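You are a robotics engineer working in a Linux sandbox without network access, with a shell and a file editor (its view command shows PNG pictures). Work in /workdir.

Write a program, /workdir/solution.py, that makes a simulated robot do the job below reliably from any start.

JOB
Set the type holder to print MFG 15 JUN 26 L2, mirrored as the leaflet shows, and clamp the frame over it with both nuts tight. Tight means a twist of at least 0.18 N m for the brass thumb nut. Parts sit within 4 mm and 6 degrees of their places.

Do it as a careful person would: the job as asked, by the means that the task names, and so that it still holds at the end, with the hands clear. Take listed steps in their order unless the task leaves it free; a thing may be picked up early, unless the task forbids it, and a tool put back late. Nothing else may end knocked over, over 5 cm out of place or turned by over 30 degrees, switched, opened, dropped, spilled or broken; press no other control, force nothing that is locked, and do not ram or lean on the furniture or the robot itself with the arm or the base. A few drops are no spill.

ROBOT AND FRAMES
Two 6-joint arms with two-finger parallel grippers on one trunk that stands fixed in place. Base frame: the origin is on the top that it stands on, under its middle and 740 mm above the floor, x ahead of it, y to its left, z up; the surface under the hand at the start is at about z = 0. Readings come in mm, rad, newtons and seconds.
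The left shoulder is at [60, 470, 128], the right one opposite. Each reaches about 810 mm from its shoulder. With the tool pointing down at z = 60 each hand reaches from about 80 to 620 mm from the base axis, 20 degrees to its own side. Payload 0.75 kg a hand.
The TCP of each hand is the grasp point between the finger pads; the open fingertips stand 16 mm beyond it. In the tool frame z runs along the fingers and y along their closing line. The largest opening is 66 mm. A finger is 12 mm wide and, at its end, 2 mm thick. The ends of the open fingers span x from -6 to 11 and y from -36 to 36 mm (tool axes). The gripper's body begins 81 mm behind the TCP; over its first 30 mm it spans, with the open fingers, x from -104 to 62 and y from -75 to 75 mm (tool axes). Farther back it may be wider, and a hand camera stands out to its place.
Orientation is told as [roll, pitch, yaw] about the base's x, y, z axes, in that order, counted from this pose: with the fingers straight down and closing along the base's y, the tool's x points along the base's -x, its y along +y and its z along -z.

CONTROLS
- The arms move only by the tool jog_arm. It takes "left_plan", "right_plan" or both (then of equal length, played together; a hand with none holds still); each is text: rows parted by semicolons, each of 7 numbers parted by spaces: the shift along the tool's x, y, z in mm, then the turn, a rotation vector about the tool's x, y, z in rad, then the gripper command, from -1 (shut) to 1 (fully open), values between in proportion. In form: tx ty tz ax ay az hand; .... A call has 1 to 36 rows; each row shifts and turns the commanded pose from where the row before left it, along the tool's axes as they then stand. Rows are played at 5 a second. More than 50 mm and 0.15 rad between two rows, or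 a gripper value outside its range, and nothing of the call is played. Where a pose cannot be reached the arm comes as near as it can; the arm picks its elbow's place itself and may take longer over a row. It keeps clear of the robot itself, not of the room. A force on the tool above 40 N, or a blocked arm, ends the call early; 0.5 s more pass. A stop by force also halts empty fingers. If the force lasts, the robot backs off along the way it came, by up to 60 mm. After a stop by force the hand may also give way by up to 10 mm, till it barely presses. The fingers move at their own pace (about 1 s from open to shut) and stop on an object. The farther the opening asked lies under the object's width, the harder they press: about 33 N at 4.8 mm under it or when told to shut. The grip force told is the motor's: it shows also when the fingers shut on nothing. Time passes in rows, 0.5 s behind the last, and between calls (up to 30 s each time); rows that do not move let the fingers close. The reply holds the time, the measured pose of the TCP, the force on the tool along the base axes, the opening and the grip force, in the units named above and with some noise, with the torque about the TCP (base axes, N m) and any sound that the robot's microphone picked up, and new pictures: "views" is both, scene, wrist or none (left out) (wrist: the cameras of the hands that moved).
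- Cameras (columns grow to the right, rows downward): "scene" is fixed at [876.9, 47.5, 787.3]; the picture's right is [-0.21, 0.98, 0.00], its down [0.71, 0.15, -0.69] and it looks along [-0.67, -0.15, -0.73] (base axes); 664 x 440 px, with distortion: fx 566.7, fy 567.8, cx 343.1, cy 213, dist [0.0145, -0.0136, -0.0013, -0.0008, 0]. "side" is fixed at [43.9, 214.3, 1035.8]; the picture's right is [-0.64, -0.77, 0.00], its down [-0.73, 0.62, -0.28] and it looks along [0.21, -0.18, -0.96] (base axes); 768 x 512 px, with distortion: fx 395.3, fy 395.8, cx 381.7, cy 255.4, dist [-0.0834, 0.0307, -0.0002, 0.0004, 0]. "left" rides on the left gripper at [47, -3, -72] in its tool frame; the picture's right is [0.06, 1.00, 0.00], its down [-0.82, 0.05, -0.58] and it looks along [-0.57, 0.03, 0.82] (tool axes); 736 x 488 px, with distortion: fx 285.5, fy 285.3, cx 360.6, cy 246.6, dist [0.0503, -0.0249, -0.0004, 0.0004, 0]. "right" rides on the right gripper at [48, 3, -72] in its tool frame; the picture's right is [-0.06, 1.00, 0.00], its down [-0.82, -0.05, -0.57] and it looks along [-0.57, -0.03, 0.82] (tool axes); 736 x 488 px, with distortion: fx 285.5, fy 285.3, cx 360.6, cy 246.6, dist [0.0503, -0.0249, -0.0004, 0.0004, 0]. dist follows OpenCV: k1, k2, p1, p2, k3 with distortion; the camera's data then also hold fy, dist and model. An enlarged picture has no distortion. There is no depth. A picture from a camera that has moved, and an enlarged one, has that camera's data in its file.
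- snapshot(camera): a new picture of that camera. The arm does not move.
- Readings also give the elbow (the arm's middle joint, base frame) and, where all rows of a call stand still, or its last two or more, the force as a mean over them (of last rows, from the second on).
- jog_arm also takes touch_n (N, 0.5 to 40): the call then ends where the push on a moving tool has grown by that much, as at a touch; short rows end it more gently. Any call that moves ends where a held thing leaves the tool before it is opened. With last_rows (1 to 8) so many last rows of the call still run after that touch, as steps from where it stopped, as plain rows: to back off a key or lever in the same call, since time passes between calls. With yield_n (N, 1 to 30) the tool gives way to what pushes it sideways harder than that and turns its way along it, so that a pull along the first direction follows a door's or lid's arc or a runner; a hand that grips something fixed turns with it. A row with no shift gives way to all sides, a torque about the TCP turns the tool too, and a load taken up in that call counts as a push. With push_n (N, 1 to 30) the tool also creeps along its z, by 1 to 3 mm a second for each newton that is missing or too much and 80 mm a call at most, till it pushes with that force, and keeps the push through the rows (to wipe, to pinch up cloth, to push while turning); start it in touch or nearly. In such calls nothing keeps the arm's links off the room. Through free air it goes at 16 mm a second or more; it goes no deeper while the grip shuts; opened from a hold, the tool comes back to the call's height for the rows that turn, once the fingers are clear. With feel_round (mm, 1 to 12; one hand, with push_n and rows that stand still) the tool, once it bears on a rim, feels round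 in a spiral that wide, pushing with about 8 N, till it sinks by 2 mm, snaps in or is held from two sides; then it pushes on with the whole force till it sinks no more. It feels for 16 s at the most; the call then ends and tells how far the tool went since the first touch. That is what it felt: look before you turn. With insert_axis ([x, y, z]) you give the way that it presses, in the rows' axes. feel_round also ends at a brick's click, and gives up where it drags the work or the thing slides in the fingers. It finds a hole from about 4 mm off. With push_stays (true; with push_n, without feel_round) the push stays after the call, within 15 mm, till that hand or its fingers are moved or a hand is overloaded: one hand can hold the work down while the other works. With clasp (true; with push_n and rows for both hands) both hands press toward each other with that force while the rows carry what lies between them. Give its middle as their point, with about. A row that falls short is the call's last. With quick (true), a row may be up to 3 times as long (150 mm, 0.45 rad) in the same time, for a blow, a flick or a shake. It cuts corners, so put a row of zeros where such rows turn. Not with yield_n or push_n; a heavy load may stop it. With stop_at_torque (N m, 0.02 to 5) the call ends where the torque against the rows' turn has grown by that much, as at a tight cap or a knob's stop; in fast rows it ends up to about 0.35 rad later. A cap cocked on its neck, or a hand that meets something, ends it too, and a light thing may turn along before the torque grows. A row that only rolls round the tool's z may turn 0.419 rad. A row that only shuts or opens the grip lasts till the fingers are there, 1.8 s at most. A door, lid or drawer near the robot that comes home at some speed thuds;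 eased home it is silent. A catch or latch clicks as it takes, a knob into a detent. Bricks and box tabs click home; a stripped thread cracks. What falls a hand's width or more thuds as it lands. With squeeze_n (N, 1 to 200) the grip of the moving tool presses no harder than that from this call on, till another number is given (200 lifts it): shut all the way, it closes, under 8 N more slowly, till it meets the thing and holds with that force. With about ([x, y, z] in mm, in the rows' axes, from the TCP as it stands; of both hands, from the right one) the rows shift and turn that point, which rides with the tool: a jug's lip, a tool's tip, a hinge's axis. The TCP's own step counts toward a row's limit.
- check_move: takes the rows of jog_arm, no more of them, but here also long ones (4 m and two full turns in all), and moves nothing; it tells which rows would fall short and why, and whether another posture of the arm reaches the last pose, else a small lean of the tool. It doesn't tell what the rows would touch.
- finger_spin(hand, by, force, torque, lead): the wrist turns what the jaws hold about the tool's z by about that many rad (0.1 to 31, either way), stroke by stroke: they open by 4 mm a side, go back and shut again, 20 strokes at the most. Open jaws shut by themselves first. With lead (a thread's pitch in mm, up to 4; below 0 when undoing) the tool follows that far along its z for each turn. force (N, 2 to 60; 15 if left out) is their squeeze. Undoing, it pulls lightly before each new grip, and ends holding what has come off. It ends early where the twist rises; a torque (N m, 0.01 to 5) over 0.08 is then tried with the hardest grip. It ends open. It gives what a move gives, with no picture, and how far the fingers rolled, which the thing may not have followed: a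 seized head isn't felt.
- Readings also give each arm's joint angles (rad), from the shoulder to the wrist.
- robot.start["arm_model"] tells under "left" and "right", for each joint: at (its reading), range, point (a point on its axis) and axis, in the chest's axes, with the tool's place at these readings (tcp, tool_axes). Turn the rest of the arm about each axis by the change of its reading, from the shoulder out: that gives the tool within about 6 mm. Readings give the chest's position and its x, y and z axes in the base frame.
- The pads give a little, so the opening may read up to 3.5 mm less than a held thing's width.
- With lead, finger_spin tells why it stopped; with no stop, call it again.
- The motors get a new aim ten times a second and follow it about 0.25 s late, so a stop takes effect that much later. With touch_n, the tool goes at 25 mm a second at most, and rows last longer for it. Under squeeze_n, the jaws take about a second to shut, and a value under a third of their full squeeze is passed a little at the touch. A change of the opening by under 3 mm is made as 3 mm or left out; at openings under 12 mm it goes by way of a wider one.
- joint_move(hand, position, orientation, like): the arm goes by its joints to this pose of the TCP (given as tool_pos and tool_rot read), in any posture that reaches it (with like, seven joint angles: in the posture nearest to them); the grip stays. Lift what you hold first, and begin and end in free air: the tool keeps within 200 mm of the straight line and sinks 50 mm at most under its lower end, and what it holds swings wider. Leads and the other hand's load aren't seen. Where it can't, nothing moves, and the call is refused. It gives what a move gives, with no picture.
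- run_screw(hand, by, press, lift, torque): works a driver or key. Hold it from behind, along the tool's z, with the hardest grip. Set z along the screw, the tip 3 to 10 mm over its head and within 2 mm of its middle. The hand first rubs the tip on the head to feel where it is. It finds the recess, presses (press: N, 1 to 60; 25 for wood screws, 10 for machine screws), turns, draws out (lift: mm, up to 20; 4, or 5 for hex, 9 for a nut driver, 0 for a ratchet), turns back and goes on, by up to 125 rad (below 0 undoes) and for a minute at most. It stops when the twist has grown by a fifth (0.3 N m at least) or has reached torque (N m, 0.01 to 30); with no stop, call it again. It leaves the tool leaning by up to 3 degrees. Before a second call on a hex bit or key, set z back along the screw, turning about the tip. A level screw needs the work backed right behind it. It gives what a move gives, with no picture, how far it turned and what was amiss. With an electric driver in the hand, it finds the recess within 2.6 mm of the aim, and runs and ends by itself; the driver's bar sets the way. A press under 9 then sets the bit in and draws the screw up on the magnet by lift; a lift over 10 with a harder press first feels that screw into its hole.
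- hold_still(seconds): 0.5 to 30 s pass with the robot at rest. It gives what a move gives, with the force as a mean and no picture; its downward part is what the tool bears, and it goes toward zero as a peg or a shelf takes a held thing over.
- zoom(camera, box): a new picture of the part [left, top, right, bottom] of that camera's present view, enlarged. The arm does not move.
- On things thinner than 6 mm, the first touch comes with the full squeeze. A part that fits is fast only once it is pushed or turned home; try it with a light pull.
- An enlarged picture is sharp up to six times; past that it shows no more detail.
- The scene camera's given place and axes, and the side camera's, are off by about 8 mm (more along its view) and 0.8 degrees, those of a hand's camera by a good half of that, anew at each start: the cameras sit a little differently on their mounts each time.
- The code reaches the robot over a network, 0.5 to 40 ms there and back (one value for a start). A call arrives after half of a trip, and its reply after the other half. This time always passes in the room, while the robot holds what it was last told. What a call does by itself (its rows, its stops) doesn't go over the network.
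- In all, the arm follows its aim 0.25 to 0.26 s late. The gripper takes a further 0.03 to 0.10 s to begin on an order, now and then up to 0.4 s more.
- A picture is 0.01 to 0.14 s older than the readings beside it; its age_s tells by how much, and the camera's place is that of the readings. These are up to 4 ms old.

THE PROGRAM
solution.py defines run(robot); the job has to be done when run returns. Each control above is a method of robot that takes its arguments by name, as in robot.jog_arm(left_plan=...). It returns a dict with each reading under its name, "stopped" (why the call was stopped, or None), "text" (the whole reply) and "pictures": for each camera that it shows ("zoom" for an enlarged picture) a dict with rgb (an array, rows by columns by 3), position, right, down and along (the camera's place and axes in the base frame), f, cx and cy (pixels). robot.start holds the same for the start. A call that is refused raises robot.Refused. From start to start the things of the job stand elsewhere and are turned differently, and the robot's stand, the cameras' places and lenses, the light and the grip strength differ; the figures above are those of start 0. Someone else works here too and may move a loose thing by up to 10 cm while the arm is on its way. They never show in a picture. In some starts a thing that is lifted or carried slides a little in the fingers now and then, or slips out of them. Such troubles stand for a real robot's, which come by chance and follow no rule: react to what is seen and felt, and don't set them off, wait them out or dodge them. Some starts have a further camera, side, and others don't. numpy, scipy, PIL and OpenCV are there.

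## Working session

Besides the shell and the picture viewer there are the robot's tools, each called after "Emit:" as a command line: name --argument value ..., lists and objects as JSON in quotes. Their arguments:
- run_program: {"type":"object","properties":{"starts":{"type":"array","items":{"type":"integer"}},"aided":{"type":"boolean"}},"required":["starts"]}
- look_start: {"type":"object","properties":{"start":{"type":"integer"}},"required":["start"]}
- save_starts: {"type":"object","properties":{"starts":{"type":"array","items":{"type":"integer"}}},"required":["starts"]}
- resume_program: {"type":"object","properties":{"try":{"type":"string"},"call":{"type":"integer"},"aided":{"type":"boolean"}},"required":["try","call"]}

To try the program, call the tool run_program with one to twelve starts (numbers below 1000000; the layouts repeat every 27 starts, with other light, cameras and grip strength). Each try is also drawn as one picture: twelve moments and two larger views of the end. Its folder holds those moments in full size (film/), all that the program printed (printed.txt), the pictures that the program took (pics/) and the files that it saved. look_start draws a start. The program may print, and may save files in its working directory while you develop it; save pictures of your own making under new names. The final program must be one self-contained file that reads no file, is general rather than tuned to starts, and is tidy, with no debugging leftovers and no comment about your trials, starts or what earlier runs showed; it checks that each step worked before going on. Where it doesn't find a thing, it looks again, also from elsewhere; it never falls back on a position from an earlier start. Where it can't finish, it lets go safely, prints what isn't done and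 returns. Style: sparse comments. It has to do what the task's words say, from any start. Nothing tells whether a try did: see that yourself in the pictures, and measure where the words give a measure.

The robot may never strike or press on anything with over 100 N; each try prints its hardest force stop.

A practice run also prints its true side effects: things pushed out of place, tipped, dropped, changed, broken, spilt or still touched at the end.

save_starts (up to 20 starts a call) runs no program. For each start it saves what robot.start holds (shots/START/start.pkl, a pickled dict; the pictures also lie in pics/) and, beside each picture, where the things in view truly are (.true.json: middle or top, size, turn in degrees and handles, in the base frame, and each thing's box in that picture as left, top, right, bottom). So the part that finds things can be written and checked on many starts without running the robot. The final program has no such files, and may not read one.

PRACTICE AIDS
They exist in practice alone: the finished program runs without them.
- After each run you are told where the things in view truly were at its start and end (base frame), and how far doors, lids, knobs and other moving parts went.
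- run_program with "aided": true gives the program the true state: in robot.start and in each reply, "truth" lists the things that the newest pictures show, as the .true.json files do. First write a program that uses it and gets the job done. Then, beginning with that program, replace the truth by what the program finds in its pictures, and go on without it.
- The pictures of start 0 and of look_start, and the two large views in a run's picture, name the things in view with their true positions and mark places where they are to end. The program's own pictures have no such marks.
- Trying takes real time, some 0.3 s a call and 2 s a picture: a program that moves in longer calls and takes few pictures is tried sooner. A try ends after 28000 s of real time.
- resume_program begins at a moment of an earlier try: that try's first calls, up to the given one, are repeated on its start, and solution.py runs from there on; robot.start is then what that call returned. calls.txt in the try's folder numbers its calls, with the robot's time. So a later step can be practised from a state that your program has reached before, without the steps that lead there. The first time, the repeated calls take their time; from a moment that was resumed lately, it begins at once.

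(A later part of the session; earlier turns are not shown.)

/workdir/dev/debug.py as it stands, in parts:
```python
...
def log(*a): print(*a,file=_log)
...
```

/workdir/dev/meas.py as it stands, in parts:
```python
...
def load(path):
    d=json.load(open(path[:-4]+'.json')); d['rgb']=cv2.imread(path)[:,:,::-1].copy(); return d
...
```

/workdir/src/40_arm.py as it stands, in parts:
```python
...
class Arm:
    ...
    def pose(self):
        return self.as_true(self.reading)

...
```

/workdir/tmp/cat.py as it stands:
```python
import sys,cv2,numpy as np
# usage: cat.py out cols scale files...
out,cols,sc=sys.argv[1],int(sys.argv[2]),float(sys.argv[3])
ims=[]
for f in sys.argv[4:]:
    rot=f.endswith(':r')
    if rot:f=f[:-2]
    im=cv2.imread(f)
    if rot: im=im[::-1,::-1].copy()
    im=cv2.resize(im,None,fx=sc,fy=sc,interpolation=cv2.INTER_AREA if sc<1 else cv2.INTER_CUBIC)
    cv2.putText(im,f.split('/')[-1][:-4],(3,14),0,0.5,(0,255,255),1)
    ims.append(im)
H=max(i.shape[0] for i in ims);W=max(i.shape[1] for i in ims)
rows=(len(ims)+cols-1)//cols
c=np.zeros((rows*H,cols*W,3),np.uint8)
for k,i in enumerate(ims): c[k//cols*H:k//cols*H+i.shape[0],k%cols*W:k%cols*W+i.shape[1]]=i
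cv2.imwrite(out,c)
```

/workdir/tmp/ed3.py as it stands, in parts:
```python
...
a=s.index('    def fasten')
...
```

View /workdir/tmp/a.png

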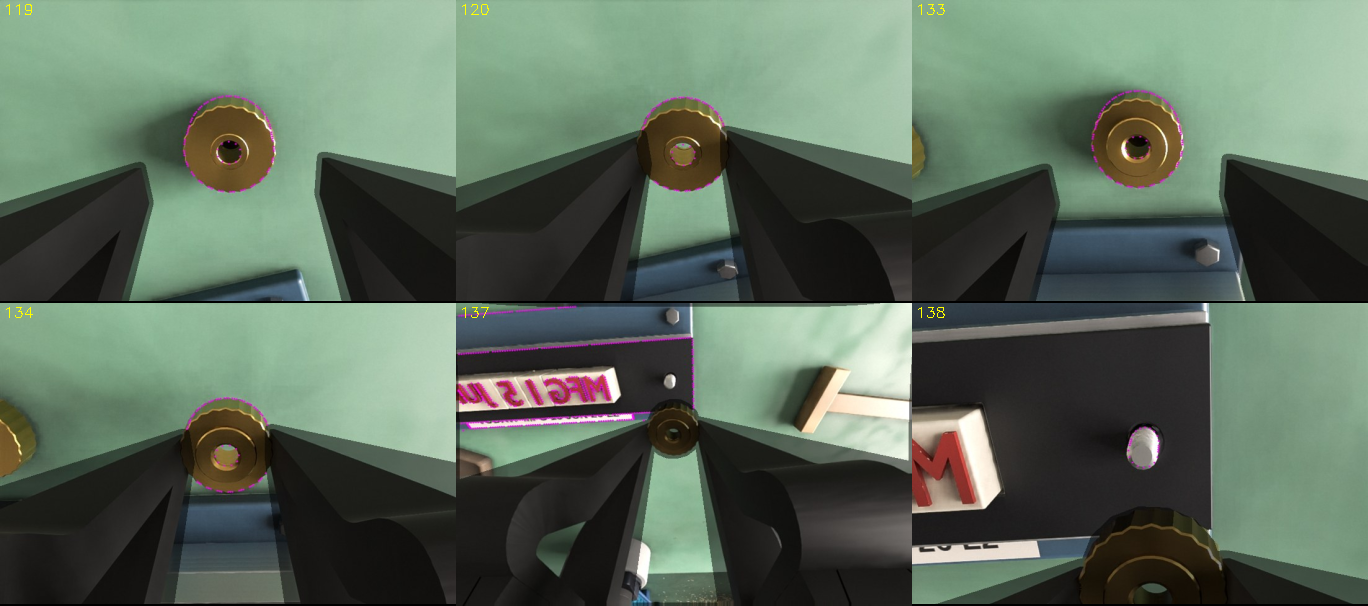

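```bash
cd /workdir && f(){ sed 's/ e\[[^]]*\]//; s/\]\[[^]]*\] F/] F/; s/<<genexpr>//; s/ g[0-9]* $//' | cut -c1-150 | tr -s ' '; }; awk '/## fit_frame/{f=1} f' runs/030_start26/log.txt | grep -A200 "lay" | sed -n '12,62p' | grep -v "overview" | f
```

```text
326 r settle<lay at[223.4 -43.9 73.5] miss[-0.8 0.1 2. ] F[-0.1 1.3 2.7] w39.2
327 r settle<lay at[223.7 -44.6 70.2] miss[-0.5 -0.6 -1.3] F[-3.5 -9.1 -1.4] w39.2
328 r settle<lay at[224.9 -43.4 71.9] miss[0.7 0.6 0.4] F[-0.6 1.1 -4.5] w39.2
330 r lay at[226.1 -42.9 64.3] miss[1.9 1.1 2.8] F[-1.3 -1. 5.3] w39.2
335 r lay at[229.5 -40.5 62.8] miss[0. 3.6 1.8] F[ 4.5 10.1 -1.9] w39.2
339 r lay at[229.7 -40.3 56.2] miss[0.2 2.7 1.4] F[0.8 0.5 1.6] w39.2
341 r lay at[230.2 -39.3 53.2] miss[0.7 3.5 6.2] F[-0.1 0.7 10.5] w39.2
343 r lay at[229.4 -40.3 54.9] miss[-0.1 2.5 1.7] F[-0.9 -3.1 -4.8] w39.2
344 r lay at[229.4 -40.2 55.6] miss[-0.1 2.6 2.4] F[-0.4 -1.5 -2.8] w54.2
346 r rise<lay at[229.3 -41.3 122.3] miss[-0.1 -1.1 -3.3] F[ 0.7 -1.3 -4.9] w54.2
350 r travel<above_holder at[230.7 -93.3 191.7] miss[ 0. -0.8 1.7] F[4.5 9.8 2.4] w54.2
 fit105 sight_holder<seated s0.99 n435 d[-0.8 -0.8 1. ][0.3 0.5 0.7] 
 fit106 seated<fit_frame s0.79 n183 d[ 1.1 -0.8 0.2][0.2 2.1 0.2] H:[ 1. -0.9 8.8] [0.5 1.9 0.2]
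!! the frame isn't down over the studs
!!! the frame isn't down over the studs
351 l free_hands<persist at[247.4 331.8 241.8] miss[-2.6 1.8 1.8] F[ 3.1 -0.4 1.5] w35.8
## fit_frame 
352 r travel<above_holder at[230.7 -91.7 190.7] miss[0.1 0.9 0.7] F[-4.3 -8.6 -3.9] w54.2
 fit107 sight_holder<seated s0.99 n434 d[ 0.2 -0.3 -0. ][ 0.1 0. -0. ] 
 fit108 seated<fit_frame s0.67 n208 d[ 0.4 -0.5 -3.4][-0.3 -0.2 -0. ] H:[ 0.5 -0.5 5.1] [-0. -0.5 -0.1]
## fasten 112.0
 fit109 find_nuts<survey s0.32 n8 d[ 1.6 -1.6 3. ][-0. -0. -0.] H:[240.3 88.6 -22. ] [-0. -0. 90.8]
 fit110 find_nuts<survey s0.93 n37 d[-0.4 -1.4 -0.9][-0. 0. -0.] H:[268.7 222. -25.9] [-0. 0. 90.8]
 fit111 find_nuts<survey s0.59 n39 d[-2.3 -1.5 1.9][-0. -0.2 0. ] H:[268. 220. -23.1] [ 0.1 -0.2 90.8]
 fit112 find_nuts<survey s0.95 n38 d[-0.4 -1.4 -0.5][-0. 0. 0.] H:[279. 217. -25.5] [-0. 0. 90.8]
 fit113 find_nuts<survey s0.78 n31 d[-0.8 -1.4 -0.6][-0. -0. -0.] H:[ 202. -152.7 -25.6] [-0. -0. 90.8]
 fit114 find_nuts<survey s0.70 n58 d[-1.6 -0.9 1. ][-0.1 -0. 0. ] H:[ 201.3 -153.3 -24. ] [-0.1 -0.1 90.8]
365 r travel<pick at[ 447.6 -314.9 90.4] miss[2.4 1.5 1.9] F[-6.6 0.4 9.3] w44.1
 fit115 find_nuts<pick s0.81 n57 d[-0.8 -1. -1. ][-0. 0.1 0. ] H:[265.5 222.9 -26. ] [-0.1 0. 90.8]
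!! the right hand: stopped in row 3 (right hand): the force on the tool passed its limit at 49 N (the readings are from after the stop); the commanded
366 r settle<pick at[ 447.1 -311.8 79. ] miss[ 0. -0. -0.] F[-1.4 0.4 -4.5] w44.3 g0 STOP stopped in row 3 (right hand): the force on the tool pass
!!! the right hand: stopped in row 3 (right hand): the force on the tool passed its limit at 49 N (the readings are from after the stop); the commande
368 r rise<free_hands at[ 449.1 -311.7 135.8] miss[2. 0.1 5.8] F[ 0.4 -0.6 -4.8] w44.3 g0 stops so far: 1, the hardest at 49 N
## fasten 112.0
374 r travel<nut_gap at[ 196.9 -159.8 122.1] miss[ 2.9 -2.3 -2.9] F[-1.1 -7.1 -2.8] w44.3 g0 stops so far: 1, the hardest at 49 N
 fit116 sight_holder<nut_gap s0.77 n272 d[ 0.7 -1.6 -1.4][ 1.2 0.3 -0.5] 
 fit117 sight_holder<nut_gap s0.93 n225 d[-0.4 0.4 -0.1][-0.2 -0. -0. ] 
gap None
 fit118 find_nuts<survey s0.49 n17 d[ 1.9 5.3 -3.2][ 0. -0. 0.] H:[221.4 89.2 -28.2] [ 0. 0. 90.8]
 fit119 find_nuts<survey s0.62 n25 d[-7.9 -1.7 -2.3][-0. 0. 0.] H:[389.1 37.7 -27.3] [-0. 0. 90.8]
 fit120 find_nuts<survey s0.93 n37 d[-0.6 -1.4 -1.2][-0. 0. 0.] H:[267.2 217.1 -26.2] [-0. 0. 90.8]
 fit121 find_nuts<survey s0.65 n44 d[-1.8 -1.5 1.2][-0. -0.1 0. ] H:[266.7 216. -23.8] [ 0.1 -0.1 90.8]
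 fit122 find_nuts<survey s0.80 n32 d[-0.2 -0.8 -0.5][0. 0. 0.] H:[273.8 207.7 -25.5] [-0. 0. 90.8]
 fit123 find_nuts<survey s0.90 n36 d[-0.8 -1.3 -0.4][-0. -0. -0.] H:[ 202.5 -155.8 -25.4] [ 0. -0. 90.8]
 fit124 find_nuts<survey s0.54 n45 d[-0.6 -1.3 -2.6][-0. -0.1 0. ] H:[ 202.5 -155.2 -27.6] [ 0. -0.1 90.8]
```

```bash
cd /workdir && python3 tmp/cat.py tmp/a.png 3 0.6 runs/030_start26/ov/{106,108,112,115}.jpg shots/26/pics/000_scene.png shots/26/pics/000_side.png; grep -A14 "gap None" runs/030_start26/log.txt | grep -v fit1 | cut -c1-120 | head; grep -n "travel<pick\|take<pick\|put_down" runs/030_start26/log.txt | tail -8 | cut -c1-100; python3 - <<'E'
import json,glob,collections
names=collections.defaultdict(list)
for n in range(27):
    seen={}
    for f in glob.glob(f'shots/{n}/pics/*.true.json'):
        for t in json.load(open(f))['things']:
            if 'type' not in t['name'] and t['name'] not in('clamp frame','brass thumb nut','frame rest'): seen[t['name']]=(t['centre'][:2],t['size'],t['yaw'])
    for k,v in seen.items(): names[k].append((n,)+v)
for k,v in names.items():
    print(k,len(v),v[0][2]); print('  ',[(a[0],*map(int,a[1]),int(a[3])) for a in v])
E
```

```text
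gap None
376 r travel<overview at[ 237.8 -112.6  240.1] miss[-2.2  1.5  0.1][-0.3  0.2  0.4] F[-5.7 -8.  -4.8] w44.3 g0  stops so
379 r travel<overview at[ 216.  -290.7  300.1] miss[-3.2  2.3  0.1][ 1.3 -0.7  0.3] F[2.3 4.3 4.4] w44.3 g0  stops so fa
382 r travel<overview at[  87.  -217.1  266.2] miss[ 2.4  1.2 -3.8][-1.3 -0.8 -0.1] F[ 1.  -3.9 -3.6] w44.3 g0  stops so
388 r travel<pick at[ 445.  -318.4   96.6] miss[ 4.6 -3.5  8.1][ 2.2  0.  -0.9] F[1.3 0.1 3.6] w44.3 g0  stops so far: 1
389 r settle<travel at[ 440.7 -314.    88.6] miss[0.3 0.9 0.1][-0.  -0.2  0.2] F[-0.7 -1.1  3.5] w44.3 g0  stops so far:
390 r settle<pick at[ 443.4 -314.6   43.6] miss[-2.  -0.9  1.1][-0.1 -0.  -0. ] F[0.8 0.5 3.2] w44.3 g0  stops so far: 1
452:650 r lower<put_down at[146.6   0.   22.4] miss[ 0.6 -1.3  3. ][ 0.4 -0.3 -0. ] F[0.6 1.4 3.2] w
453:652 r lower<put_down at[147.1   0.5  20.6] miss[ 1.1 -0.8  6.2][ 0.6 -0.3 -0. ] F[0.2 4.3 9.5] w
454:653 r lower<put_down at[147.   -0.2  22.9] miss[ 1.  -1.5  3.3][ 0.2 -0.2 -0. ] F[-1.2 -2.4 -4.7
455:654 r put_down<relay at[147.6   0.8  23.7] miss[ 1.6 -0.5  4.1][ 0.3 -0.4  0.1] F[ 1.   0.7 -2.5
456:656 r rise<put_down at[147.6  -0.7  69.8] miss[ 0.  -1.5 -3.9][-0.4  0.2  0. ] F[ 0.2 -0.4 -5.5]
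458:665 l travel<pick at[149.3  -3.   81. ] miss[-4.3 -2.  -7.5][ 0.8 -0.6 -0.6] F[ 0.7 -2.1  2.6] w
470:674 l take<pick at[151.7  -1.1  16.9] miss[1.  0.1 0.7][0.1 0.  0.1] F[-2.7  8.6  0.1] w24.1 g29
471:676 l take<pick at[152.   -0.7  29.2] miss[ 1.3  0.5 -1. ][ 0.4 -0.  -0.1] F[ 0.3 -1.7 -5.2] w24
leaflet 22 [420.0, 193.0, 265.0]
   [(0, 524, 52, -105), (1, 454, 56, -85), (2, 480, -97, -84), (3, 552, 34, -92), (6, 560, 23, -83), (7, 513, -34, -81), (8, 529, 22, -93), (10, 563, -46, -101), (12, 468, 30, -92), (13, 538, -7, -90), (14, 539, -45, -88), (16, 529, -124, -89), (17, 515, 16, -90), (18, 498, 66, -92), (19, 496, 33, -88), (20, 535, -105, -93), (21, 434, 52, -87), (22, 596, -12, -91), (23, 538, -67, -92), (24, 577, 51, -88), (25, 508, -111, -87), (26, 511, -56, -93)]
sealed box carton 1 [260.0, 170.0, 130.0]
   [(11, 550, -490, -86)]
```

View /workdir/tmp/a.png

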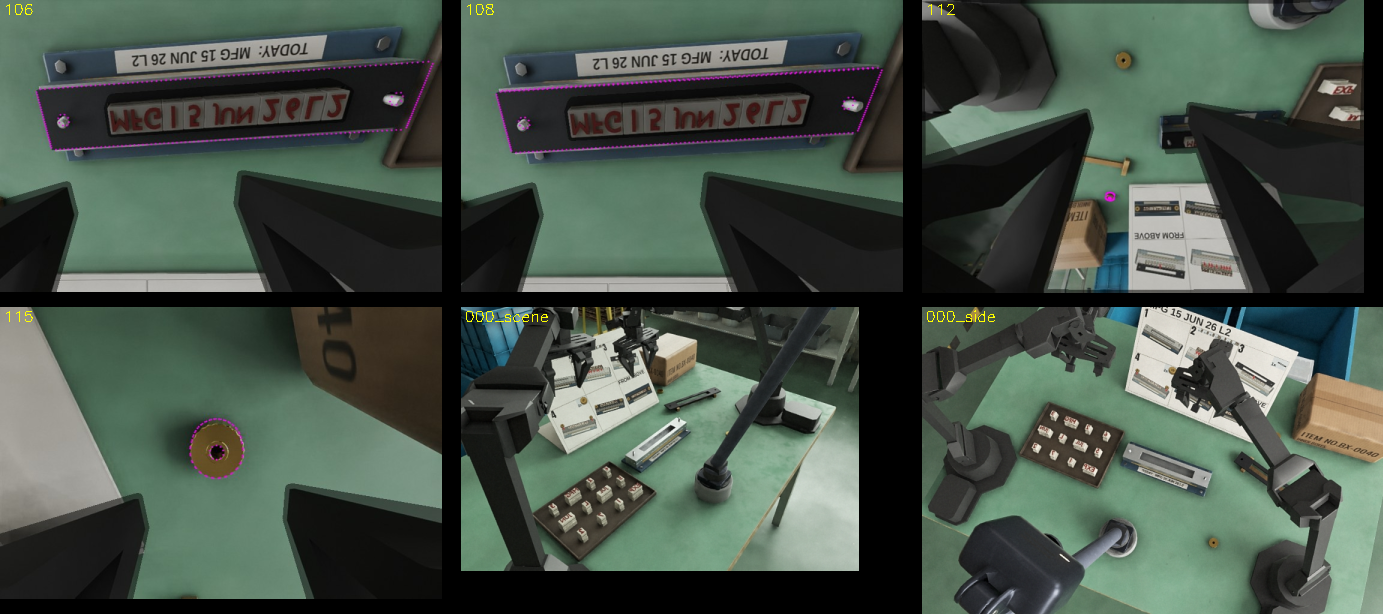

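```bash
cd /workdir && python3 tmp/cat.py tmp/a.png 6 0.36 $(for n in 1 4 5 9 11 15 16 21 22 26 2 10; do echo shots/$n/pics/000_scene.png; done) $(for n in 1 4 16 21 22 26; do echo shots/$n/pics/000_right.png shots/$n/pics/000_left.png; done); python3 - <<'E'
import json,glob,numpy as np
for n in range(27):
    seen=[];L=None
    for f in glob.glob(f'shots/{n}/pics/*.true.json'):
        for t in json.load(open(f))['things']:
            if 'nut' in t['name'] and t['centre'][:2] not in seen: seen.append(t['centre'][:2])
            if t['name']=='leaflet':L=t
    out=[]
    for p in seen:
        if p[0]>300:
            if L:
                a=np.radians(L['yaw']);d=np.array(p)-L['centre'][:2];out.append((p,int(d@[np.cos(a),np.sin(a)]),int(d@[-np.sin(a),np.cos(a)]+96)))
            else: out.append(p)
    if out:print(n,out)
E
```

```text
2 [([345.0, -379.0], 266, -67)]
3 [([339.0, -58.0], 99, -113), ([341.0, -112.0], 153, -109)]
4 [[378.0, 47.0]]
5 [[399.0, -24.0]]
8 [([357.0, -94.0], 124, -69)]
10 [([354.0, -16.0], 10, -114), ([380.0, -119.0], 106, -69)]
12 [([301.0, -8.0], 43, -69)]
13 [([314.0, -436.0], 429, -128), ([321.0, -183.0], 176, -121)]
14 [([396.0, -50.0], 0, -47), ([350.0, -10.0], -41, -91)]
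15 [[350.0, -42.0]]
16 [([373.0, 38.0], -164, -57)]
17 [([321.0, -69.0], 84, -98)]
18 [([338.0, -127.0], 198, -57)]
20 [([369.0, -287.0], 190, -60)]
22 [([341.0, -84.0], 76, -157)]
23 [([315.0, -159.0], 99, -123)]
24 [([359.0, -83.0], 126, -126), ([447.0, -208.0], 254, -42)]
25 [([330.0, -149.0], 28, -83)]
26 [([448.0, -322.0], 268, 47)]
```

View /workdir/tmp/a.png

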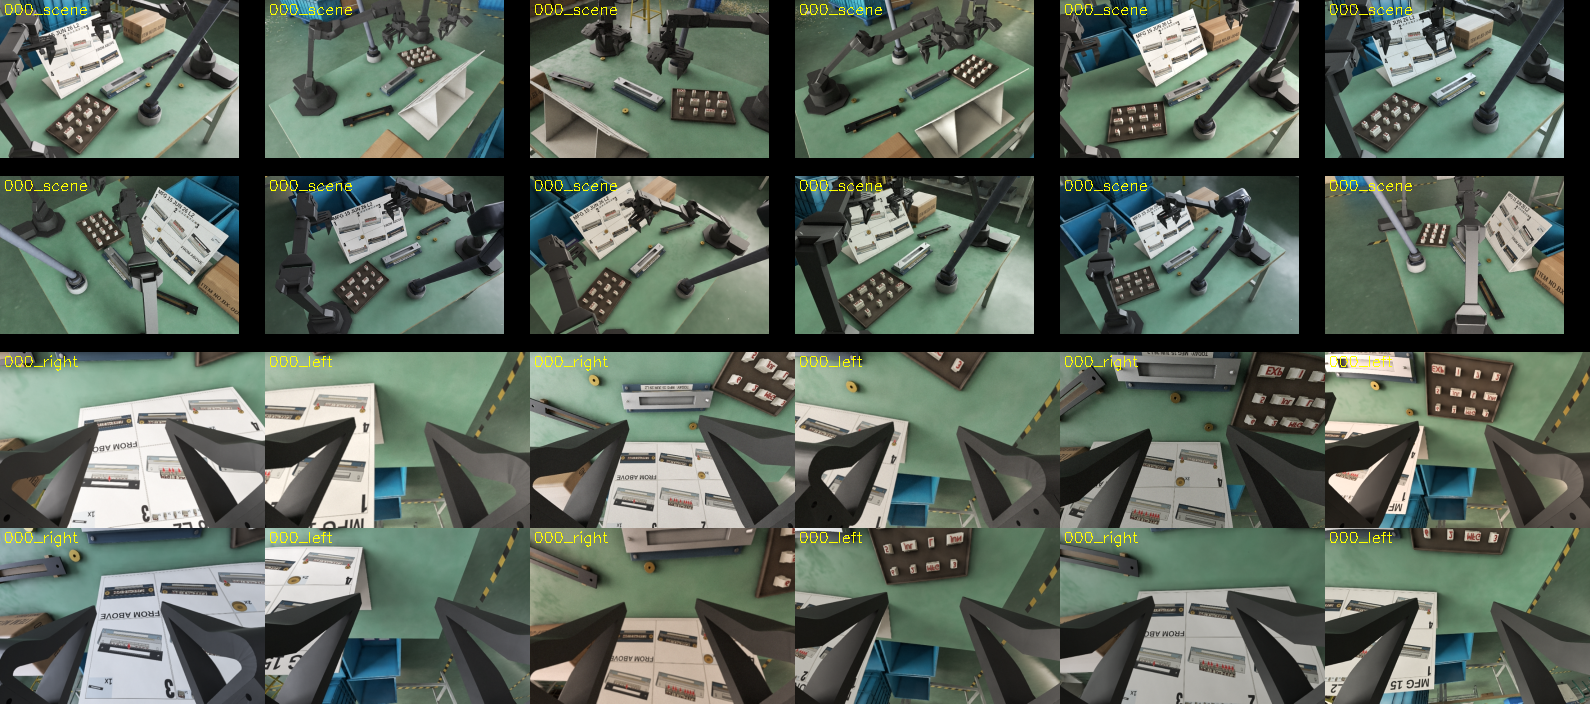

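```bash
cd /workdir && cat > dev/lg.sh <<'E'
#!/bin/bash
# lg.sh run from to : compact log between clock times
awk -v a=$2 -v b=$3 '/^[0-9]+ /{t=$1} t>=a&&t<=b' runs/$1/log.txt | sed 's/ e\[[^]]*\]//; s/\]\[[^]]*\] F/] F/; s/<<genexpr>//; s/ g[0-9]* *$//; s/stopped in row [0-9]* ([a-z]* hand): //; s/; the commanded pose[^M]*//; s/ *stops so far.*//; s/\[ */[/g' | tr -s ' ' | cut -c1-${4:-130}
E
chmod +x dev/lg.sh; dev/lg.sh 030_start0 52 92 | grep -v "settle<" ; echo; dev/lg.sh 030_start7 985 1062 | grep "spin<stroke" | grep -v "w3[78]" | cut -c1-5,35-200 | sed 's/miss.*F\[[^]]*\]//'
```

```text
52 l insert at[291.8 -105.9 58. ] miss[1.6 4.3 -0.3] F[-7.2 18.7 2.6] w15.8
53 l insert at[290.9 -105.1 58.1] miss[0.7 0.5 0.8] F[4.6 -10.2 -1.6] w15.8
54 l insert at[290.6 -103.6 57. ] miss[0.4 2. -0.3] F[6.4 -14.7 0. ] w27.8
56 l rise<insert at[289.8 -103.8 99.8] miss[-0.8 -0.2 -2.2] F[-0.8 1. -4.8] w27.8
 fit18 sight_holder<check_set s0.89 n160 d[-0.5 0.4 0.5][0.1 -0.2 -0.1] 
 fit19 check_set<step s0.76 n358 d[0.5 -0.2 -0.3][0.5 -0.2 0.3] H:[60.4 -0. -12.3] [0.5 -0.2 0.3]
## step 1
60 l travel<pick at[140.9 173.9 98.5] miss[-0.5 1.1 1.4] F[-1. -1.9 4.5] w35.8
 fit20 pick<set_sort s0.97 n117 d[-1.3 0. 1.8][0.6 -0.6 -1.5] H:[-215.6 -146.5 -30.1] [0.7 -0.5 8.3]
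 fit21 pick<set_sort s0.82 n223 d[-1.1 -1.3 -0.1][0.5 -0.7 -0.2] H:[-216.3 -147.7 -30.3] [0.6 -0.7 8.1]
67 l take<pick at[140.9 172.6 39.5] miss[0.1 -0.6 0.6] F[-0.9 -1.3 5.3] w15.8
68 l take<pick at[141. 173.5 52.8] miss[0.2 0.3 -0.1] F[0.3 0.1 -6.6] w15.8
 fit22 check_held<check_held s0.80 n131 d[0. -0.8 0.5][-0. 0.2 -0.1] H:[-217.4 -148.7 -16.8] [-0.1 0.1 8.3]
 held [9.2 0.3 32.5] [0.2 0.2 0.1]
72 l travel<insert at[290.9 -74. 101.6] miss[-1.4 -0.5 -3.3] F[-7. 12.3 -1.7] w15.8
 fit23 check_held<check_held s0.66 n126 d[-4.7 -1. 0.8][0.5 -0.3 0.5] H:[25.8 -5.6 33.4] [-9. -0.4 -0.7]
 held [13.8 0.8 29.4] [-0.6 -0.3 -0.3]
 fit24 sight_holder<insert s0.95 n164 d[-1.3 -0.2 -0.1][-0.7 -0.2 -0.2] 
 fit25 sight_holder<insert s0.92 n171 d[0. -0.3 0.1][-0.1 0.1 -0.1] 
78 l insert at[292.5 -79.4 73.5] miss[0.6 -0.3 7.1] F[-1.7 1.3 7.1] w15.8
79 l insert at[293.2 -79.7 73.3] miss[1.3 -0.6 9.4] F[-0.2 1.4 11.6] w15.8
80 l insert at[293.6 -79.7 73. ] miss[1.7 -0.6 11.1] F[1.7 -1.8 12.4] w15.8
85 l insert at[292. -79.6 63.4] miss[2. -0.5 8.9] F[5.7 -8.6 2.4] w15.8
88 l insert at[292. -79.6 63.4] miss[2. -0.5 9.9] F[-6.5 14.4 6. ] w15.8
90 l insert at[291.7 -77.7 94.5] miss[1.7 1.4 1. ] F[-0.5 0.9 -5.6] w15.8
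91 l travel<insert at[285.9 -74.9 105.2] miss[-2.2 -1.4 0.5] F[7. -13.6 -0.4] w15.8
 fit26 check_held<check_held s0.67 n127 d[-2.3 -2. -2.9][-0.1 -2.9 0.7] H:[30.3 -1.1 33. ] [8.2 -3.1 0.3]
 held [12.1 -0.5 34.5] [-0.1 -2.9 -0.8]
 fit27 sight_holder<insert s0.95 n202 d[0. 0.4 0.6][0.2 0.4 -0. ] 

990 l2]  w24.7
997 l5]  w24.7
1016 .6]  w24.3
1028 2.4]  w24.3 g20 STOP the torque grew by the amount askedM[-0.1, 
1035 3.5]  w24.7
1040 0.2]  w23.9
1048 1.9]  w24.3
1054 1.4]  w24.3
1060 .5]  w25.1
```

```bash
cd /workdir && dev/lg.sh 030_start0 91 127 | grep "held\|fit.*check\|l insert" | cut -c1-100; python3 tmp/cat.py tmp/a.png 3 0.6 runs/030_start0/ov/{022,023,025,026,029,031}.jpg;  awk '/## fasten -112/{f=1} f' runs/030_start7/log.txt | grep "spin<stroke" | grep -v "w3[78]" | sed 's/ l spin<stroke at/ /; s/miss.*F\[[^]]*\]//; s/stopped in row//; s/(left hand): //; s/; the commanded pose[^M]*//' | tr -s ' ' | cut -c1-110
```

```text
 fit26 check_held<check_held s0.67 n127 d[-2.3 -2. -2.9][-0.1 -2.9 0.7] H:[30.3 -1.1 33. ] [8.2 -3.1
 held [12.1 -0.5 34.5] [-0.1 -2.9 -0.8]
99 l insert at[289.8 -77.1 74.3] miss[1.4 0.3 4. ] F[1.7 -2.6 8.5] w15.8
100 l insert at[289.7 -77.7 74.1] miss[1.3 -0.3 6.3] F[0.4 -1.6 9. ] w15.8
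100 l insert at[290.1 -78.4 74.2] miss[1.7 -1. 8.4] F[1.5 -3. 11.1] w15.8
105 l insert at[291.1 -77. 63. ] miss[0.2 0.4 4.4] F[-5.7 11.3 3.5] w15.8
107 l insert at[291. -77.9 62.7] miss[0.1 -0.5 5.1] F[5.8 -10.7 -0.4] w15.8
110 l insert at[290.2 -76.1 96.1] miss[-0.7 1.3 -1.5] F[1.6 -0.6 -4.4] w15.8
 fit29 check_held<check_held s0.65 n123 d[-1.9 -1.7 -3.7][-0.3 -2.5 0.5] H:[28.9 -3.1 33.4] [-8.9 -2
 held [12. -0.4 35. ] [0. -2.5 -0.6]
116 l insert at[294.2 -76.4 73.8] miss[0.8 0.3 3.2] F[1.4 -1.9 5. ] w15.8
117 l insert at[294.6 -76.8 73.7] miss[1.2 -0.1 5.6] F[1.8 -4.5 8. ] w15.8
118 l insert at[295.3 -77.5 73.6] miss[1.9 -0.8 7.5] F[0.6 -1.4 8.5] w15.8
123 l insert at[292. -76.4 64.1] miss[1.2 0.4 5.2] F[6.8 -11.1 1.8] w15.8
125 l insert at[292. -76. 64.1] miss[1.2 0.8 6.2] F[-6.9 10.1 4.6] w15.8
127 l insert at[291.4 -75. 96.7] miss[0.6 1.8 -1.2] F[0.6 0.6 -5.2] w15.8
749 [225.4 56.6 61.4] w24.7 g20 
774 [228.1 55.9 61. ] w24.3 g20 
798 [228.6 55.7 61.9] w24.7 g20 
823 [225.8 56.6 61.9] w24.3 g20 
847 [228.9 55.6 62. ] w24.7 g19 
871 [228. 56. 61.9] w24.3 g20 
895 [228. 55.7 61.5] w24.7 g20 
914 [230.5 51.4 61.4] w24.3 g20 STOP 23 the torque grew by the amount askedM[0.1, 0.13, -0.21] stopped in row 
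922 [230.6 52.6 60.8] w24.7 g20 
929 [230.5 53. 63. ] w24.7 g20 
937 [231.1 54.3 60.9] w24.3 g19 
943 [229.4 53.1 63.4] w24.3 g20 
949 [230.5 54.2 62.3] w24.7 g20 
962 [253.6 57.4 64.8] w0.0 g16 STOP 8 the held thing left the toolM[0.09, 0.08, -0.03] stopped in row 8 (left 
970 [236.7 54.4 64. ] w24.7 g20 
977 [234.4 54.3 61.2] w24.3 g20 
983 [237.8 52.6 62.2] w24.3 g20 
990 [235. 52.9 63.2] w24.7 g20 
997 [235. 52.2 63.5] w24.7 g20 
1016 [227.8 56. 62.6] w24.3 g20 
1028 [234.9 57.4 62.4] w24.3 g20 STOP 4 the torque grew by the amount askedM[-0.1, 0.06, -0.15] stopped in row
1035 [235.1 56.8 63.5] w24.7 g20 
1040 [241.1 58.5 60.2] w23.9 g20 
1048 [236.6 56.1 61.9] w24.3 g20 
1054 [235.7 55.2 61.4] w24.3 g20 
1060 [237. 54.6 62.5] w25.1 g20 
1077 [233.3 57.5 62.2] w24.3 g20 STOP 5 the torque grew by the amount askedM[-0.11, -0.01, -0.16] stopped in r
1084 [233.5 57.1 60.8] w24.7 g20 
1090 [236.2 57.7 61.9] w24.7 g20 
1096 [235.5 56.7 62.9] w24.3 g20 
1102 [238.1 56.4 60.9] w24.3 g20 
1108 [237.9 55.7 63.3] w24.7 g20 
1115 [234.6 58.2 61.7] w24.3 g20 STOP 5 the torque grew by the amount askedM[-0.13, 0.0, -0.12] stopped in row
1122 [235. 57.7 62.9] w24.7 g20 
1128 [236. 57.7 62. ] w24.7 g20 
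1134 [235.9 56.7 64.1] w24.3 g20 
1141 [235.5 55.9 62.2] w24.3 g20 
1148 [235.2 55.4 62.6] w24.7 g20 
1154 [234.4 58.1 61.7] w24.3 g20 STOP 5 the torque grew by the amount askedM[0.02, 0.07, -0.15] stopped in row
1161 [232.4 56.3 62.6] w24.7 g20 
1168 [237. 58. 60.9] w24.7 g19 
1174 [234.5 56.3 61.8] w24.3 g20 
1180 [238.5 56.4 62. ] w24.3 g20 STOP 5 the torque grew by the amount askedM[-0.08, 0.02, -0.11] stopped in ro
```

View /workdir/tmp/a.png

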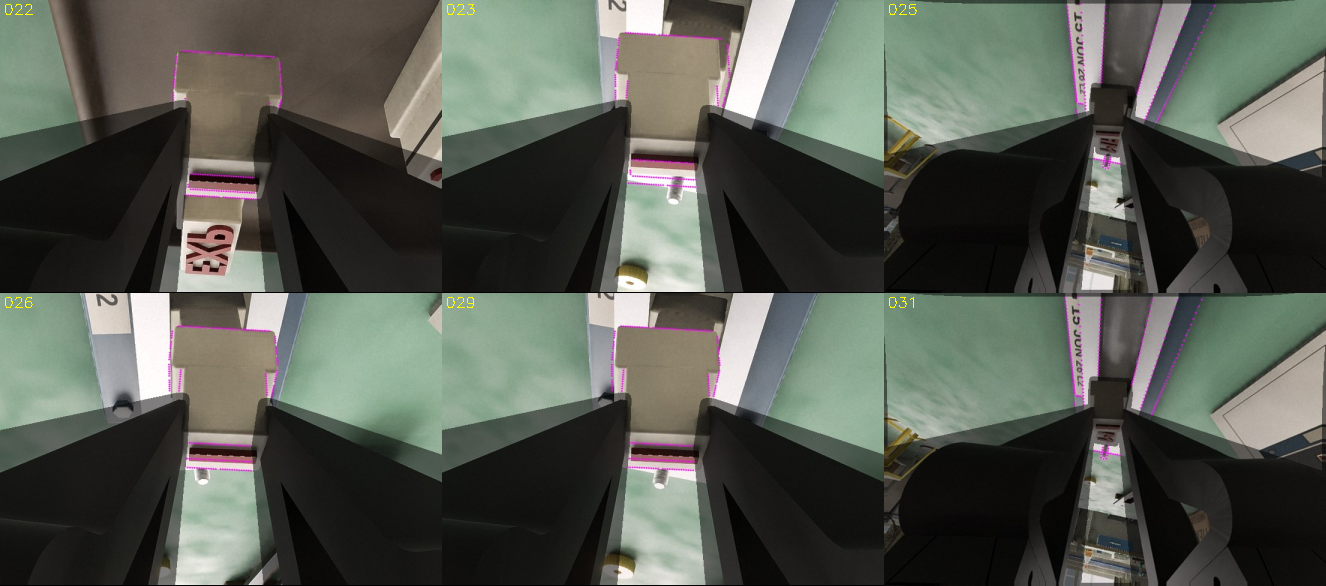

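```bash
cd /workdir && cut -c1-100 runs/029_start7/printed.txt | head -40; for d in runs/030_*; do echo $d $(grep -o " g[0-9]*" $d/log.txt | sort | uniq -c | sort -rn | awk '$2!="g0"{print $2; exit}') $(grep "spin<stroke" $d/log.txt | grep -v "w3[78]" | awk '{printf "%s", /torque grew/?"T":(/left the/?"x":".")}'); done
```

```text
[ 229.9 -167.4   46.4]
grip q6 -2.244 tip [-0.2 -1.  -0.2] M 0.03 w 24.3 ff 19.9 -124.0
0 q6 -2.101 tip [-0.1 -1.  -0.2] M 0.11 w 24.3 ff 19.9 -131.0
1 q6 -1.983 tip [-0.2 -1.  -0. ] M 0.19 w 24.3 ff 19.7 -138.0
2 q6 -1.859 tip [-0.2 -1.  -0.1] M 0.2 w 24.3 ff 20.2 -145.0
3 q6 -1.728 tip [-0.1 -1.  -0.1] M 0.12 w 24.3 ff 20.0 -152.0
4 q6 -1.600 tip [-0.  -1.  -0.1] M 0.1 w 24.3 ff 20.2 -160.0
5 q6 -1.484 tip [-0.2 -1.  -0. ] M 0.16 w 24.3 ff 20.2 -166.0
6 q6 -1.358 tip [-0.1 -1.1 -0. ] M 0.23 w 24.3 ff 20.0 -173.0
7 q6 -1.225 tip [-0.3 -1.  -0.1] M 0.14 w 24.3 ff 20.3 179.0
8 q6 -1.108 tip [-0.3 -1.  -0.1] M 0.16 w 24.3 ff 20.5 172.0
9 q6 -0.984 tip [-0.4 -1.3 -0.1] M 0.19 w 24.3 ff 19.7 165.0
10 q6 -0.857 tip [-0.4 -1.3 -0.1] M 0.14 w 24.3 ff 20.3 158.0
11 q6 -0.735 tip [-0.3 -1.2 -0.1] M 0.15 w 24.3 ff 20.0 151.0
12 q6 -0.604 tip [-0.4 -1.1 -0.1] M 0.16 w 24.3 ff 19.7 143.0
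13 q6 -0.480 tip [-0.4 -1.2 -0.2] M 0.13 w 24.3 ff 20.2 136.0
14 q6 -0.368 tip [-0.5 -1.1 -0.2] M 0.24 w 24.3 ff 20.1 130.0
15 q6 -0.241 tip [-0.4 -1.2 -0.5] M 0.26 w 24.3 ff 19.8 123.0
16 q6 -0.124 tip [-0.9 -1.7 -0.3] M 0.38 w 24.3 ff 20.0 119.0
17 q6 -0.005 tip [-1.3 -2.  -0.3] M 0.34 w 24.7 ff 20.5 118.0
18 q6 0.129 tip [-1.5 -2.1  0. ] M 0.14 w 24.7 ff 19.9 118.0
19 q6 0.253 tip [-1.7 -2.   0. ] M 0.04 w 24.3 ff 19.9 118.0
20 q6 0.377 tip [-1.4 -1.6 -0.1] M 0.22 w 24.3 ff 20.4 118.0
21 q6 0.499 tip [-1.1 -1.4 -0.2] M 0.26 w 24.7 ff 20.0 118.0
22 q6 0.628 tip [-2.  -1.5 -0.2] M 0.13 w 24.7 ff 20.1 118.0
23 q6 0.754 tip [-2.2 -1.3 -0.1] M 0.11 w 24.3 ff 19.6 118.0
24 q6 0.866 tip [-1.8 -1.1  0. ] M 0.23 w 24.3 ff 19.8 118.0
25 q6 0.995 tip [-1.8 -0.8  0.1] M 0.29 w 24.3 ff 19.7 117.0
26 q6 1.117 tip [-0.9 -0.9  0.2] M 0.29 w 24.7 ff 20.4 117.0
27 q6 1.250 tip [-1.3 -0.9  0.3] M 0.2 w 24.7 ff 19.8 117.0
28 q6 1.368 tip [-1.4 -0.5  0.5] M 0.25 w 24.3 ff 19.5 117.0
29 q6 1.491 tip [-0.2 -0.9  0.5] M 0.3 w 24.3 ff 20.4 117.0
30 q6 1.614 tip [-0.8 -0.7  0.3] M 0.26 w 24.7 ff 19.9 117.0
31 q6 1.742 tip [-0.6 -0.9  0.4] M 0.2 w 24.7 ff 20.4 117.0
32 q6 1.868 tip [-0.5 -1.   0.4] M 0.17 w 24.3 ff 19.9 117.0
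33 q6 1.991 tip [ 0.5 -2.2  0.5] M 0.29 w 24.3 ff 19.9 117.0
runs/030_start0 g33 ........T.T.......T.T
runs/030_start10 g33 .......T.T
runs/030_start11 g33 .......TT.......T.T
runs/030_start13 g33 .......TT.......TT
runs/030_start15 g33 .......TT.......T.T
runs/030_start16 g33 .......TT.......T..T
runs/030_start19 g29 .......T...T.......T...T
runs/030_start2 g33 .......T...T.......T.T
runs/030_start26 g29 .......T.T.......T...T
runs/030_start4 g33 .......TT.......TT
runs/030_start7 g20 .......T...T.......T.....x......T.....T.....T.....T...T
runs/030_start8 g33 .......TT.......TT
```

```bash
cd /workdir && dev/lg.sh 030_start8 455 600 | grep -v "settle<\|overview\|sight_holder\|lower<" | cut -c1-135; dev/lg.sh 030_start4 350 365 | tail -9
```

```text
455 r travel<lay at[186.8 -52.5 105.9] miss[0.9 0.2 2.4] F[0.2 1.2 2.7] w39.0
 fit112 check_held<check_held s0.79 n212 d[-2.9 -0.1 0.1][-0.2 -6.4 -0.1] H:[-3.1 -49.1 62.5] [0.5 -5.9 -0. ]
 held [-0. 0.6 7.4] [-0.2 6.4 0.2]
 fit115 check_held<check_held s0.87 n233 d[1.4 0.4 -0.3][0.8 0.4 -0. ] H:[2.4 -3. 31.7] [12.8 0.5 0.1]
 held [1.3 0.3 7.5] [0.8 -0.4 -0. ]
463 r lay at[230.5 -55.7 63.2] miss[-0.2 0.3 2.7] F[-1. -2.7 5.4] w39.0
468 r lay at[235.8 -52.8 64. ] miss[0. 3.2 4.3] F[4.2 11.4 -0.7] w39.0
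472 r lay at[235.2 -52.7 59.2] miss[-0.6 2.2 4.5] F[-1.7 -3.1 2.7] w39.0
476 r lay at[235.9 -52.3 55.5] miss[0.2 1.4 4.3] F[2.6 3.6 9.1] w39.0
478 r lay at[236. -52.5 55.6] miss[0.3 2.2 9.9] F[0.1 -2.5 11.5] w39.0
482 r lay at[236.1 -51. 55.3] miss[0.4 1.2 7.7] F[2.5 5.9 4.9] w39.0
484 r lay at[235.7 -52.3 55.4] miss[-0. 2.4 9.7] F[2.8 1.5 14.5] w39.0
489 r lay at[235.5 -52.7 55.4] miss[-0.2 2. 8. ] F[2.4 3. 10.7] w39.0
491 r lay at[235.2 -52.6 55.4] miss[-0.5 2.1 9.7] F[0.2 -0.4 12. ] w39.0
495 r lay at[235.1 -52.7 55.4] miss[-0.7 3.5 8. ] F[0.5 -1.5 5.9] w39.0
497 r lay at[236.1 -52.5 55.5] miss[0.4 2.2 9.8] F[1.7 0.3 11. ] w39.0
502 r lay at[235.3 -52.9 55.5] miss[-0.5 4.8 8. ] F[-1. -3.6 4.7] w39.0
504 r lay at[235.7 -52.7 55.3] miss[-0. 2. 9.6] F[0.1 1.7 12.7] w39.0
507 r lay at[232.8 -55.5 82.1] miss[-2.9 -0.8 -1.6] F[0.2 0.3 -6.2] w39.0
!! the frame isn't down over the studs
!!! the frame isn't down over the studs
508 l free_hands<persist at[248.6 330.1 240.4] miss[-1.4 0.1 0.4] F[-1.5 0.5 -1.2] w35.7
512 r travel<put_down at[271.1 -303.3 49.3] miss[0.7 1.1 3.2] F[-0.6 1. 2.7] w39.0
521 r put_down<free_hands at[272.7 -302.1 27.5] miss[2.4 3.4 2.1] F[0.6 0.5 -4.8] w66.0
523 r rise<put_down at[272.2 -303.3 75.8] miss[-0.5 -1.2 -1.7] F[0.6 -0.2 -4. ] w66.0
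526 r rise<free_hands at[271. -304.2 130.2] miss[-1.2 -0.9 0.2] F[0.5 1.7 -4.3] w66.0
## fit_frame 
528 r travel<above_holder at[234.9 -103. 189. ] miss[-0.5 -0.7 -1. ] F[-3.3 -8.8 -4.1] w66.0
 fit118 seated<fit_frame s0.58 n181 d[-6.6 -3.9 10.5][0.5 0. -0.1] H:[-6.7 -4. 19. ] [0.8 -0.1 -0.1]
 fit119 find_bar<find_frame s0.89 n140 d[-2.1 0.1 1. ][-0.1 -0.2 -1.9] H:[255. 28.2 -16. ] [-0.1 -0.2 -29.2]
 fit120 find_bar<find_frame s0.90 n144 d[64.2 3.6 8.7][0.1 0.2 -2.1] H:[251.7 33.1 -8.3] [0.1 0.2 -29.4]
 fit121 find_bar<find_frame s0.50 n85 d[-14.1 1.3 2.3][-0.2 0.1 0.8] H:[-282.2 -143.2 -14.7] [-0.2 0.1 -4.1]
 fit122 find_bar<find_frame s0.53 n89 d[-14.5 -12.9 1.7][0. 0.1 0.9] H:[-299.6 -145.2 -15.3] [0. 0.1 -4. ]
 fit123 find_bar<find_frame s0.44 n71 d[9.7 3.2 -1.7][-0. -0.1 0.7] H:[-273.4 12.7 -18.7] [-0. -0.1 -4.1]
 fit124 find_bar<find_frame s0.93 n238 d[-2.8 -0.5 -0.5][0. 0.4 -1.7] H:[246.2 36. -17.5] [0.1 0.4 -29.1]
 fit125 find_bar<find_frame s0.71 n167 d[21.4 -2.3 -0.1][0.1 -0. 2.7] H:[206.1 58.3 -17.1] [0.1 -0.1 -29.2]
 fit126 find_bar<find_frame s0.69 n183 d[-26.3 1.2 -3.1][1.3 0.6 2.8] H:[286.9 13.7 -20.1] [1.4 0.3 -29.1]
535 r travel<pick at[273.7 -298.5 101.9] miss[-0.9 -0.5 -0.1] F[0.6 0. 3. ] w66.0
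 fit127 pick<fit_frame s0.95 n268 d[1. 1.2 -0.8][-0.3 0.1 -1.1] H:[247.6 36.5 -18.3] [-0.2 0.2 -30.2]
 fit128 pick<fit_frame s0.99 n279 d[0.2 0. 0.8][0.3 0. -0.4] H:[247.8 36.5 -17.5] [0.3 -0.1 -30.6]
544 r take<pick at[274.9 -301. 26.2] miss[-0.2 -1.3 -0.9] F[5.1 3.3 -0.5] w39.3
545 r take<pick at[274.3 -302.8 39.5] miss[-0.8 -3.1 -1.5] F[0.7 -0.2 -6.2] w39.3
 fit129 check_held<check_held s0.90 n241 d[-0.1 -0.5 -0.7][0.4 0.4 -0.1] H:[250.1 35.5 -4.8] [1.1 0. -31.2]
 held [3. 0.5 8.3] [0.4 -0.4 0.1]
551 r travel<lay at[184.4 -53.1 103. ] miss[-1.5 -0.6 -1.3] F[0.3 -1.6 1.9] w39.3
 fit130 check_held<check_held s0.84 n227 d[-1. 0.3 -3.3][-0.7 -0.4 -0.1] H:[-0.4 -51.1 55.4] [0. -0.6 0.1]
!! the frame has slid to the fingertips
!!! the frame has slid to the fingertips
555 r travel<put_down at[277.4 -300.2 47.1] miss[2.3 -0.5 2.1] F[0.1 0.7 1.8] w39.3
563 r put_down<free_hands at[275.7 -296.5 29.6] miss[1. 3.1 1.1] F[1. -1.2 -1.8] w66.0
565 r rise<put_down at[274.2 -297.6 76.7] miss[-1.5 -1.1 -2.9] F[0.2 -0.6 -5.4] w66.0
567 r rise<free_hands at[273.2 -299.1 131.2] miss[-1. -1.5 1.2] F[0.3 -0.3 -4.5] w66.0
## fit_frame 
570 r travel<above_holder at[236. -103.7 187.8] miss[0.6 -1.3 -2.2] F[-3.8 -8.3 -3.4] w66.0
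 fit132 seated<fit_frame s0.59 n188 d[-6.4 -4. 10.6][0.4 0.1 -0. ] H:[-6.4 -4.1 19.2] [0.8 -0.1 -0.1]
 fit133 find_bar<find_frame s0.88 n140 d[-2. -0. 0.7][-0.1 -0.2 -1.9] H:[251. 28. -16.3] [-0.1 -0.1 -29.2]
 fit134 find_bar<find_frame s0.50 n84 d[1.8 -0.4 0.2][-0.2 0. 0.9] H:[-266.4 -146.2 -16.8] [-0.2 0. -3.9]
 fit135 find_bar<find_frame s0.53 n87 d[-3.2 -12.7 0.5][0. 0.1 1.2] H:[-288.4 -146. -16.5] [0. 0.1 -3.6]
 fit136 find_bar<find_frame s0.40 n65 d[9.6 3.1 -1.4][0. -0.1 0.6] H:[-273.4 12.6 -18.4] [-0. -0.1 -4.3]
 fit137 find_bar<find_frame s0.70 n104 d[2. 1.2 -1.7][0. 0.1 -0.9] H:[235.3 43.3 -18.7] [0.1 0.1 -28.3]
 fit138 find_bar<find_frame s0.72 n228 d[-2.1 -0.9 -0.7][1.1 0.7 -1.6] H:[242.6 35.3 -17.7] [1.3 0.4 -28.9]
 fit139 find_bar<find_frame s0.59 n169 d[22.1 -2.7 -0.5][1.7 0.2 2.7] H:[202.5 57.6 -17.5] [1.7 -0.3 -29.1]
 fit140 find_bar<find_frame s0.48 n127 d[-24.8 -2. -4.8][1.4 2.1 -1.2] H:[285.7 12.4 -21.8] [1.9 1.7 -28.6]
 fit141 find_bar<find_frame s0.83 n205 d[4.7 -0.1 -0.6][-0.1 1. -1.7] H:[241. 37. -17.6] [0.1 1. -29. ]
 fit142 find_bar<find_frame s0.62 n158 d[30. 1.7 -0.6][-0.1 0.7 -1.6] H:[200.5 59.4 -17.6] [0.1 0.7 -29. ]
 fit143 find_bar<find_frame s0.73 n160 d[-19.1 -2.1 -1.9][-0.2 0.6 -1.7] H:[282.8 13.8 -18.9] [-0. 0.6 -29. ]
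579 r travel<pick at[274.6 -290. 102.7] miss[-0.9 2.9 0.8] F[0.6 -0.1 3.3] w66.0
 fit144 pick<fit_frame s0.84 n235 d[0.5 -0.1 0.2][0.4 -0.6 -1.1] H:[241.4 36.7 -17.4] [0.3 -0.7 -30.2]
 fit145 pick<fit_frame s0.96 n265 d[0.6 1. 0. ][0.2 0.1 -0.3] H:[242.4 37.2 -17.4] [0.2 0. -30.5]
585 r take<pick at[277. -293.3 27. ] miss[1.1 0.9 -0.2] F[-2.3 -0.9 0.8] w39.3
586 r take<pick at[275.9 -293.8 41.5] miss[0. 0.4 0.3] F[-0.3 0.1 -6.5] w39.3
 fit146 check_held<check_held s0.86 n229 d[0.2 -0.4 -0.9][-0.1 0.3 -0.2] H:[242.9 36.2 -3.7] [0. 0.1 -30.6]
 held [5.1 0.4 9.1] [-0.1 -0.3 0.2]
591 r travel<lay at[187.1 -54.8 105.3] miss[1.4 -4.3 0.1] F[0.8 -1. 1.7] w39.3
 fit147 check_held<check_held s0.81 n215 d[-0.8 -0. -1.4][-0.5 -0.4 0.1] H:[3.5 -48.4 58.7] [0.8 -0.6 -0.5]
 held [4.2 0.4 10.6] [-0.5 0.4 -0.1]
 fit150 check_held<check_held s0.85 n226 d[0.3 -0.2 0.3][0.4 0.1 -0. ] H:[1.8 -2.9 33. ] [12.1 0.2 0.1]
 held [4.6 0.6 10.2] [0.4 -0.1 0. ]
600 r lay at[231.3 -51.5 65.4] miss[1. 0.6 2.3] F[-1.6 1.4 8.3] w39.3
359 r travel<overview at[371.5 -282.3 277.8] miss[1.5 -2.3 -2.2] F[-8.5 -3.8 -6.3] w54.2
 fit111 find_nuts<survey s0.76 n32 d[-0.8 -0.3 -0.8][-0. 0. -0.] H:[-85. 85.7 -25.8] [-0. -0. 90.]
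 fit112 find_nuts<survey s0.81 n77 d[-0.6 1.1 -1.4][-0. 0.1 0. ] H:[-86. 86. -26.4] [-0.1 0.1 90. ]
363 r travel<pick at[240.3 -237.9 92.7] miss[1.2 4.1 4.2] F[2.3 1.6 3.4] w44.2
 fit113 find_nuts<pick s0.73 n51 d[-1. -1.9 1.3][-0. 0. 0.] H:[199.6 -48.9 -23.7] [-0. 0. 90.]
364 r settle<pick at[240.7 -243.7 44.7] miss[1.4 0.2 0.9] F[-0.3 0.7 2.6] w44.2
 fit114 pick<fetch s0.03 n3 d[-0.1 0. -0.2][0. 0. 0.] H:[199.6 -49. -23.9] [-0. 0. 90.]
!! the nut wasn't seen clearly
!!! the nut wasn't seen clearly
```

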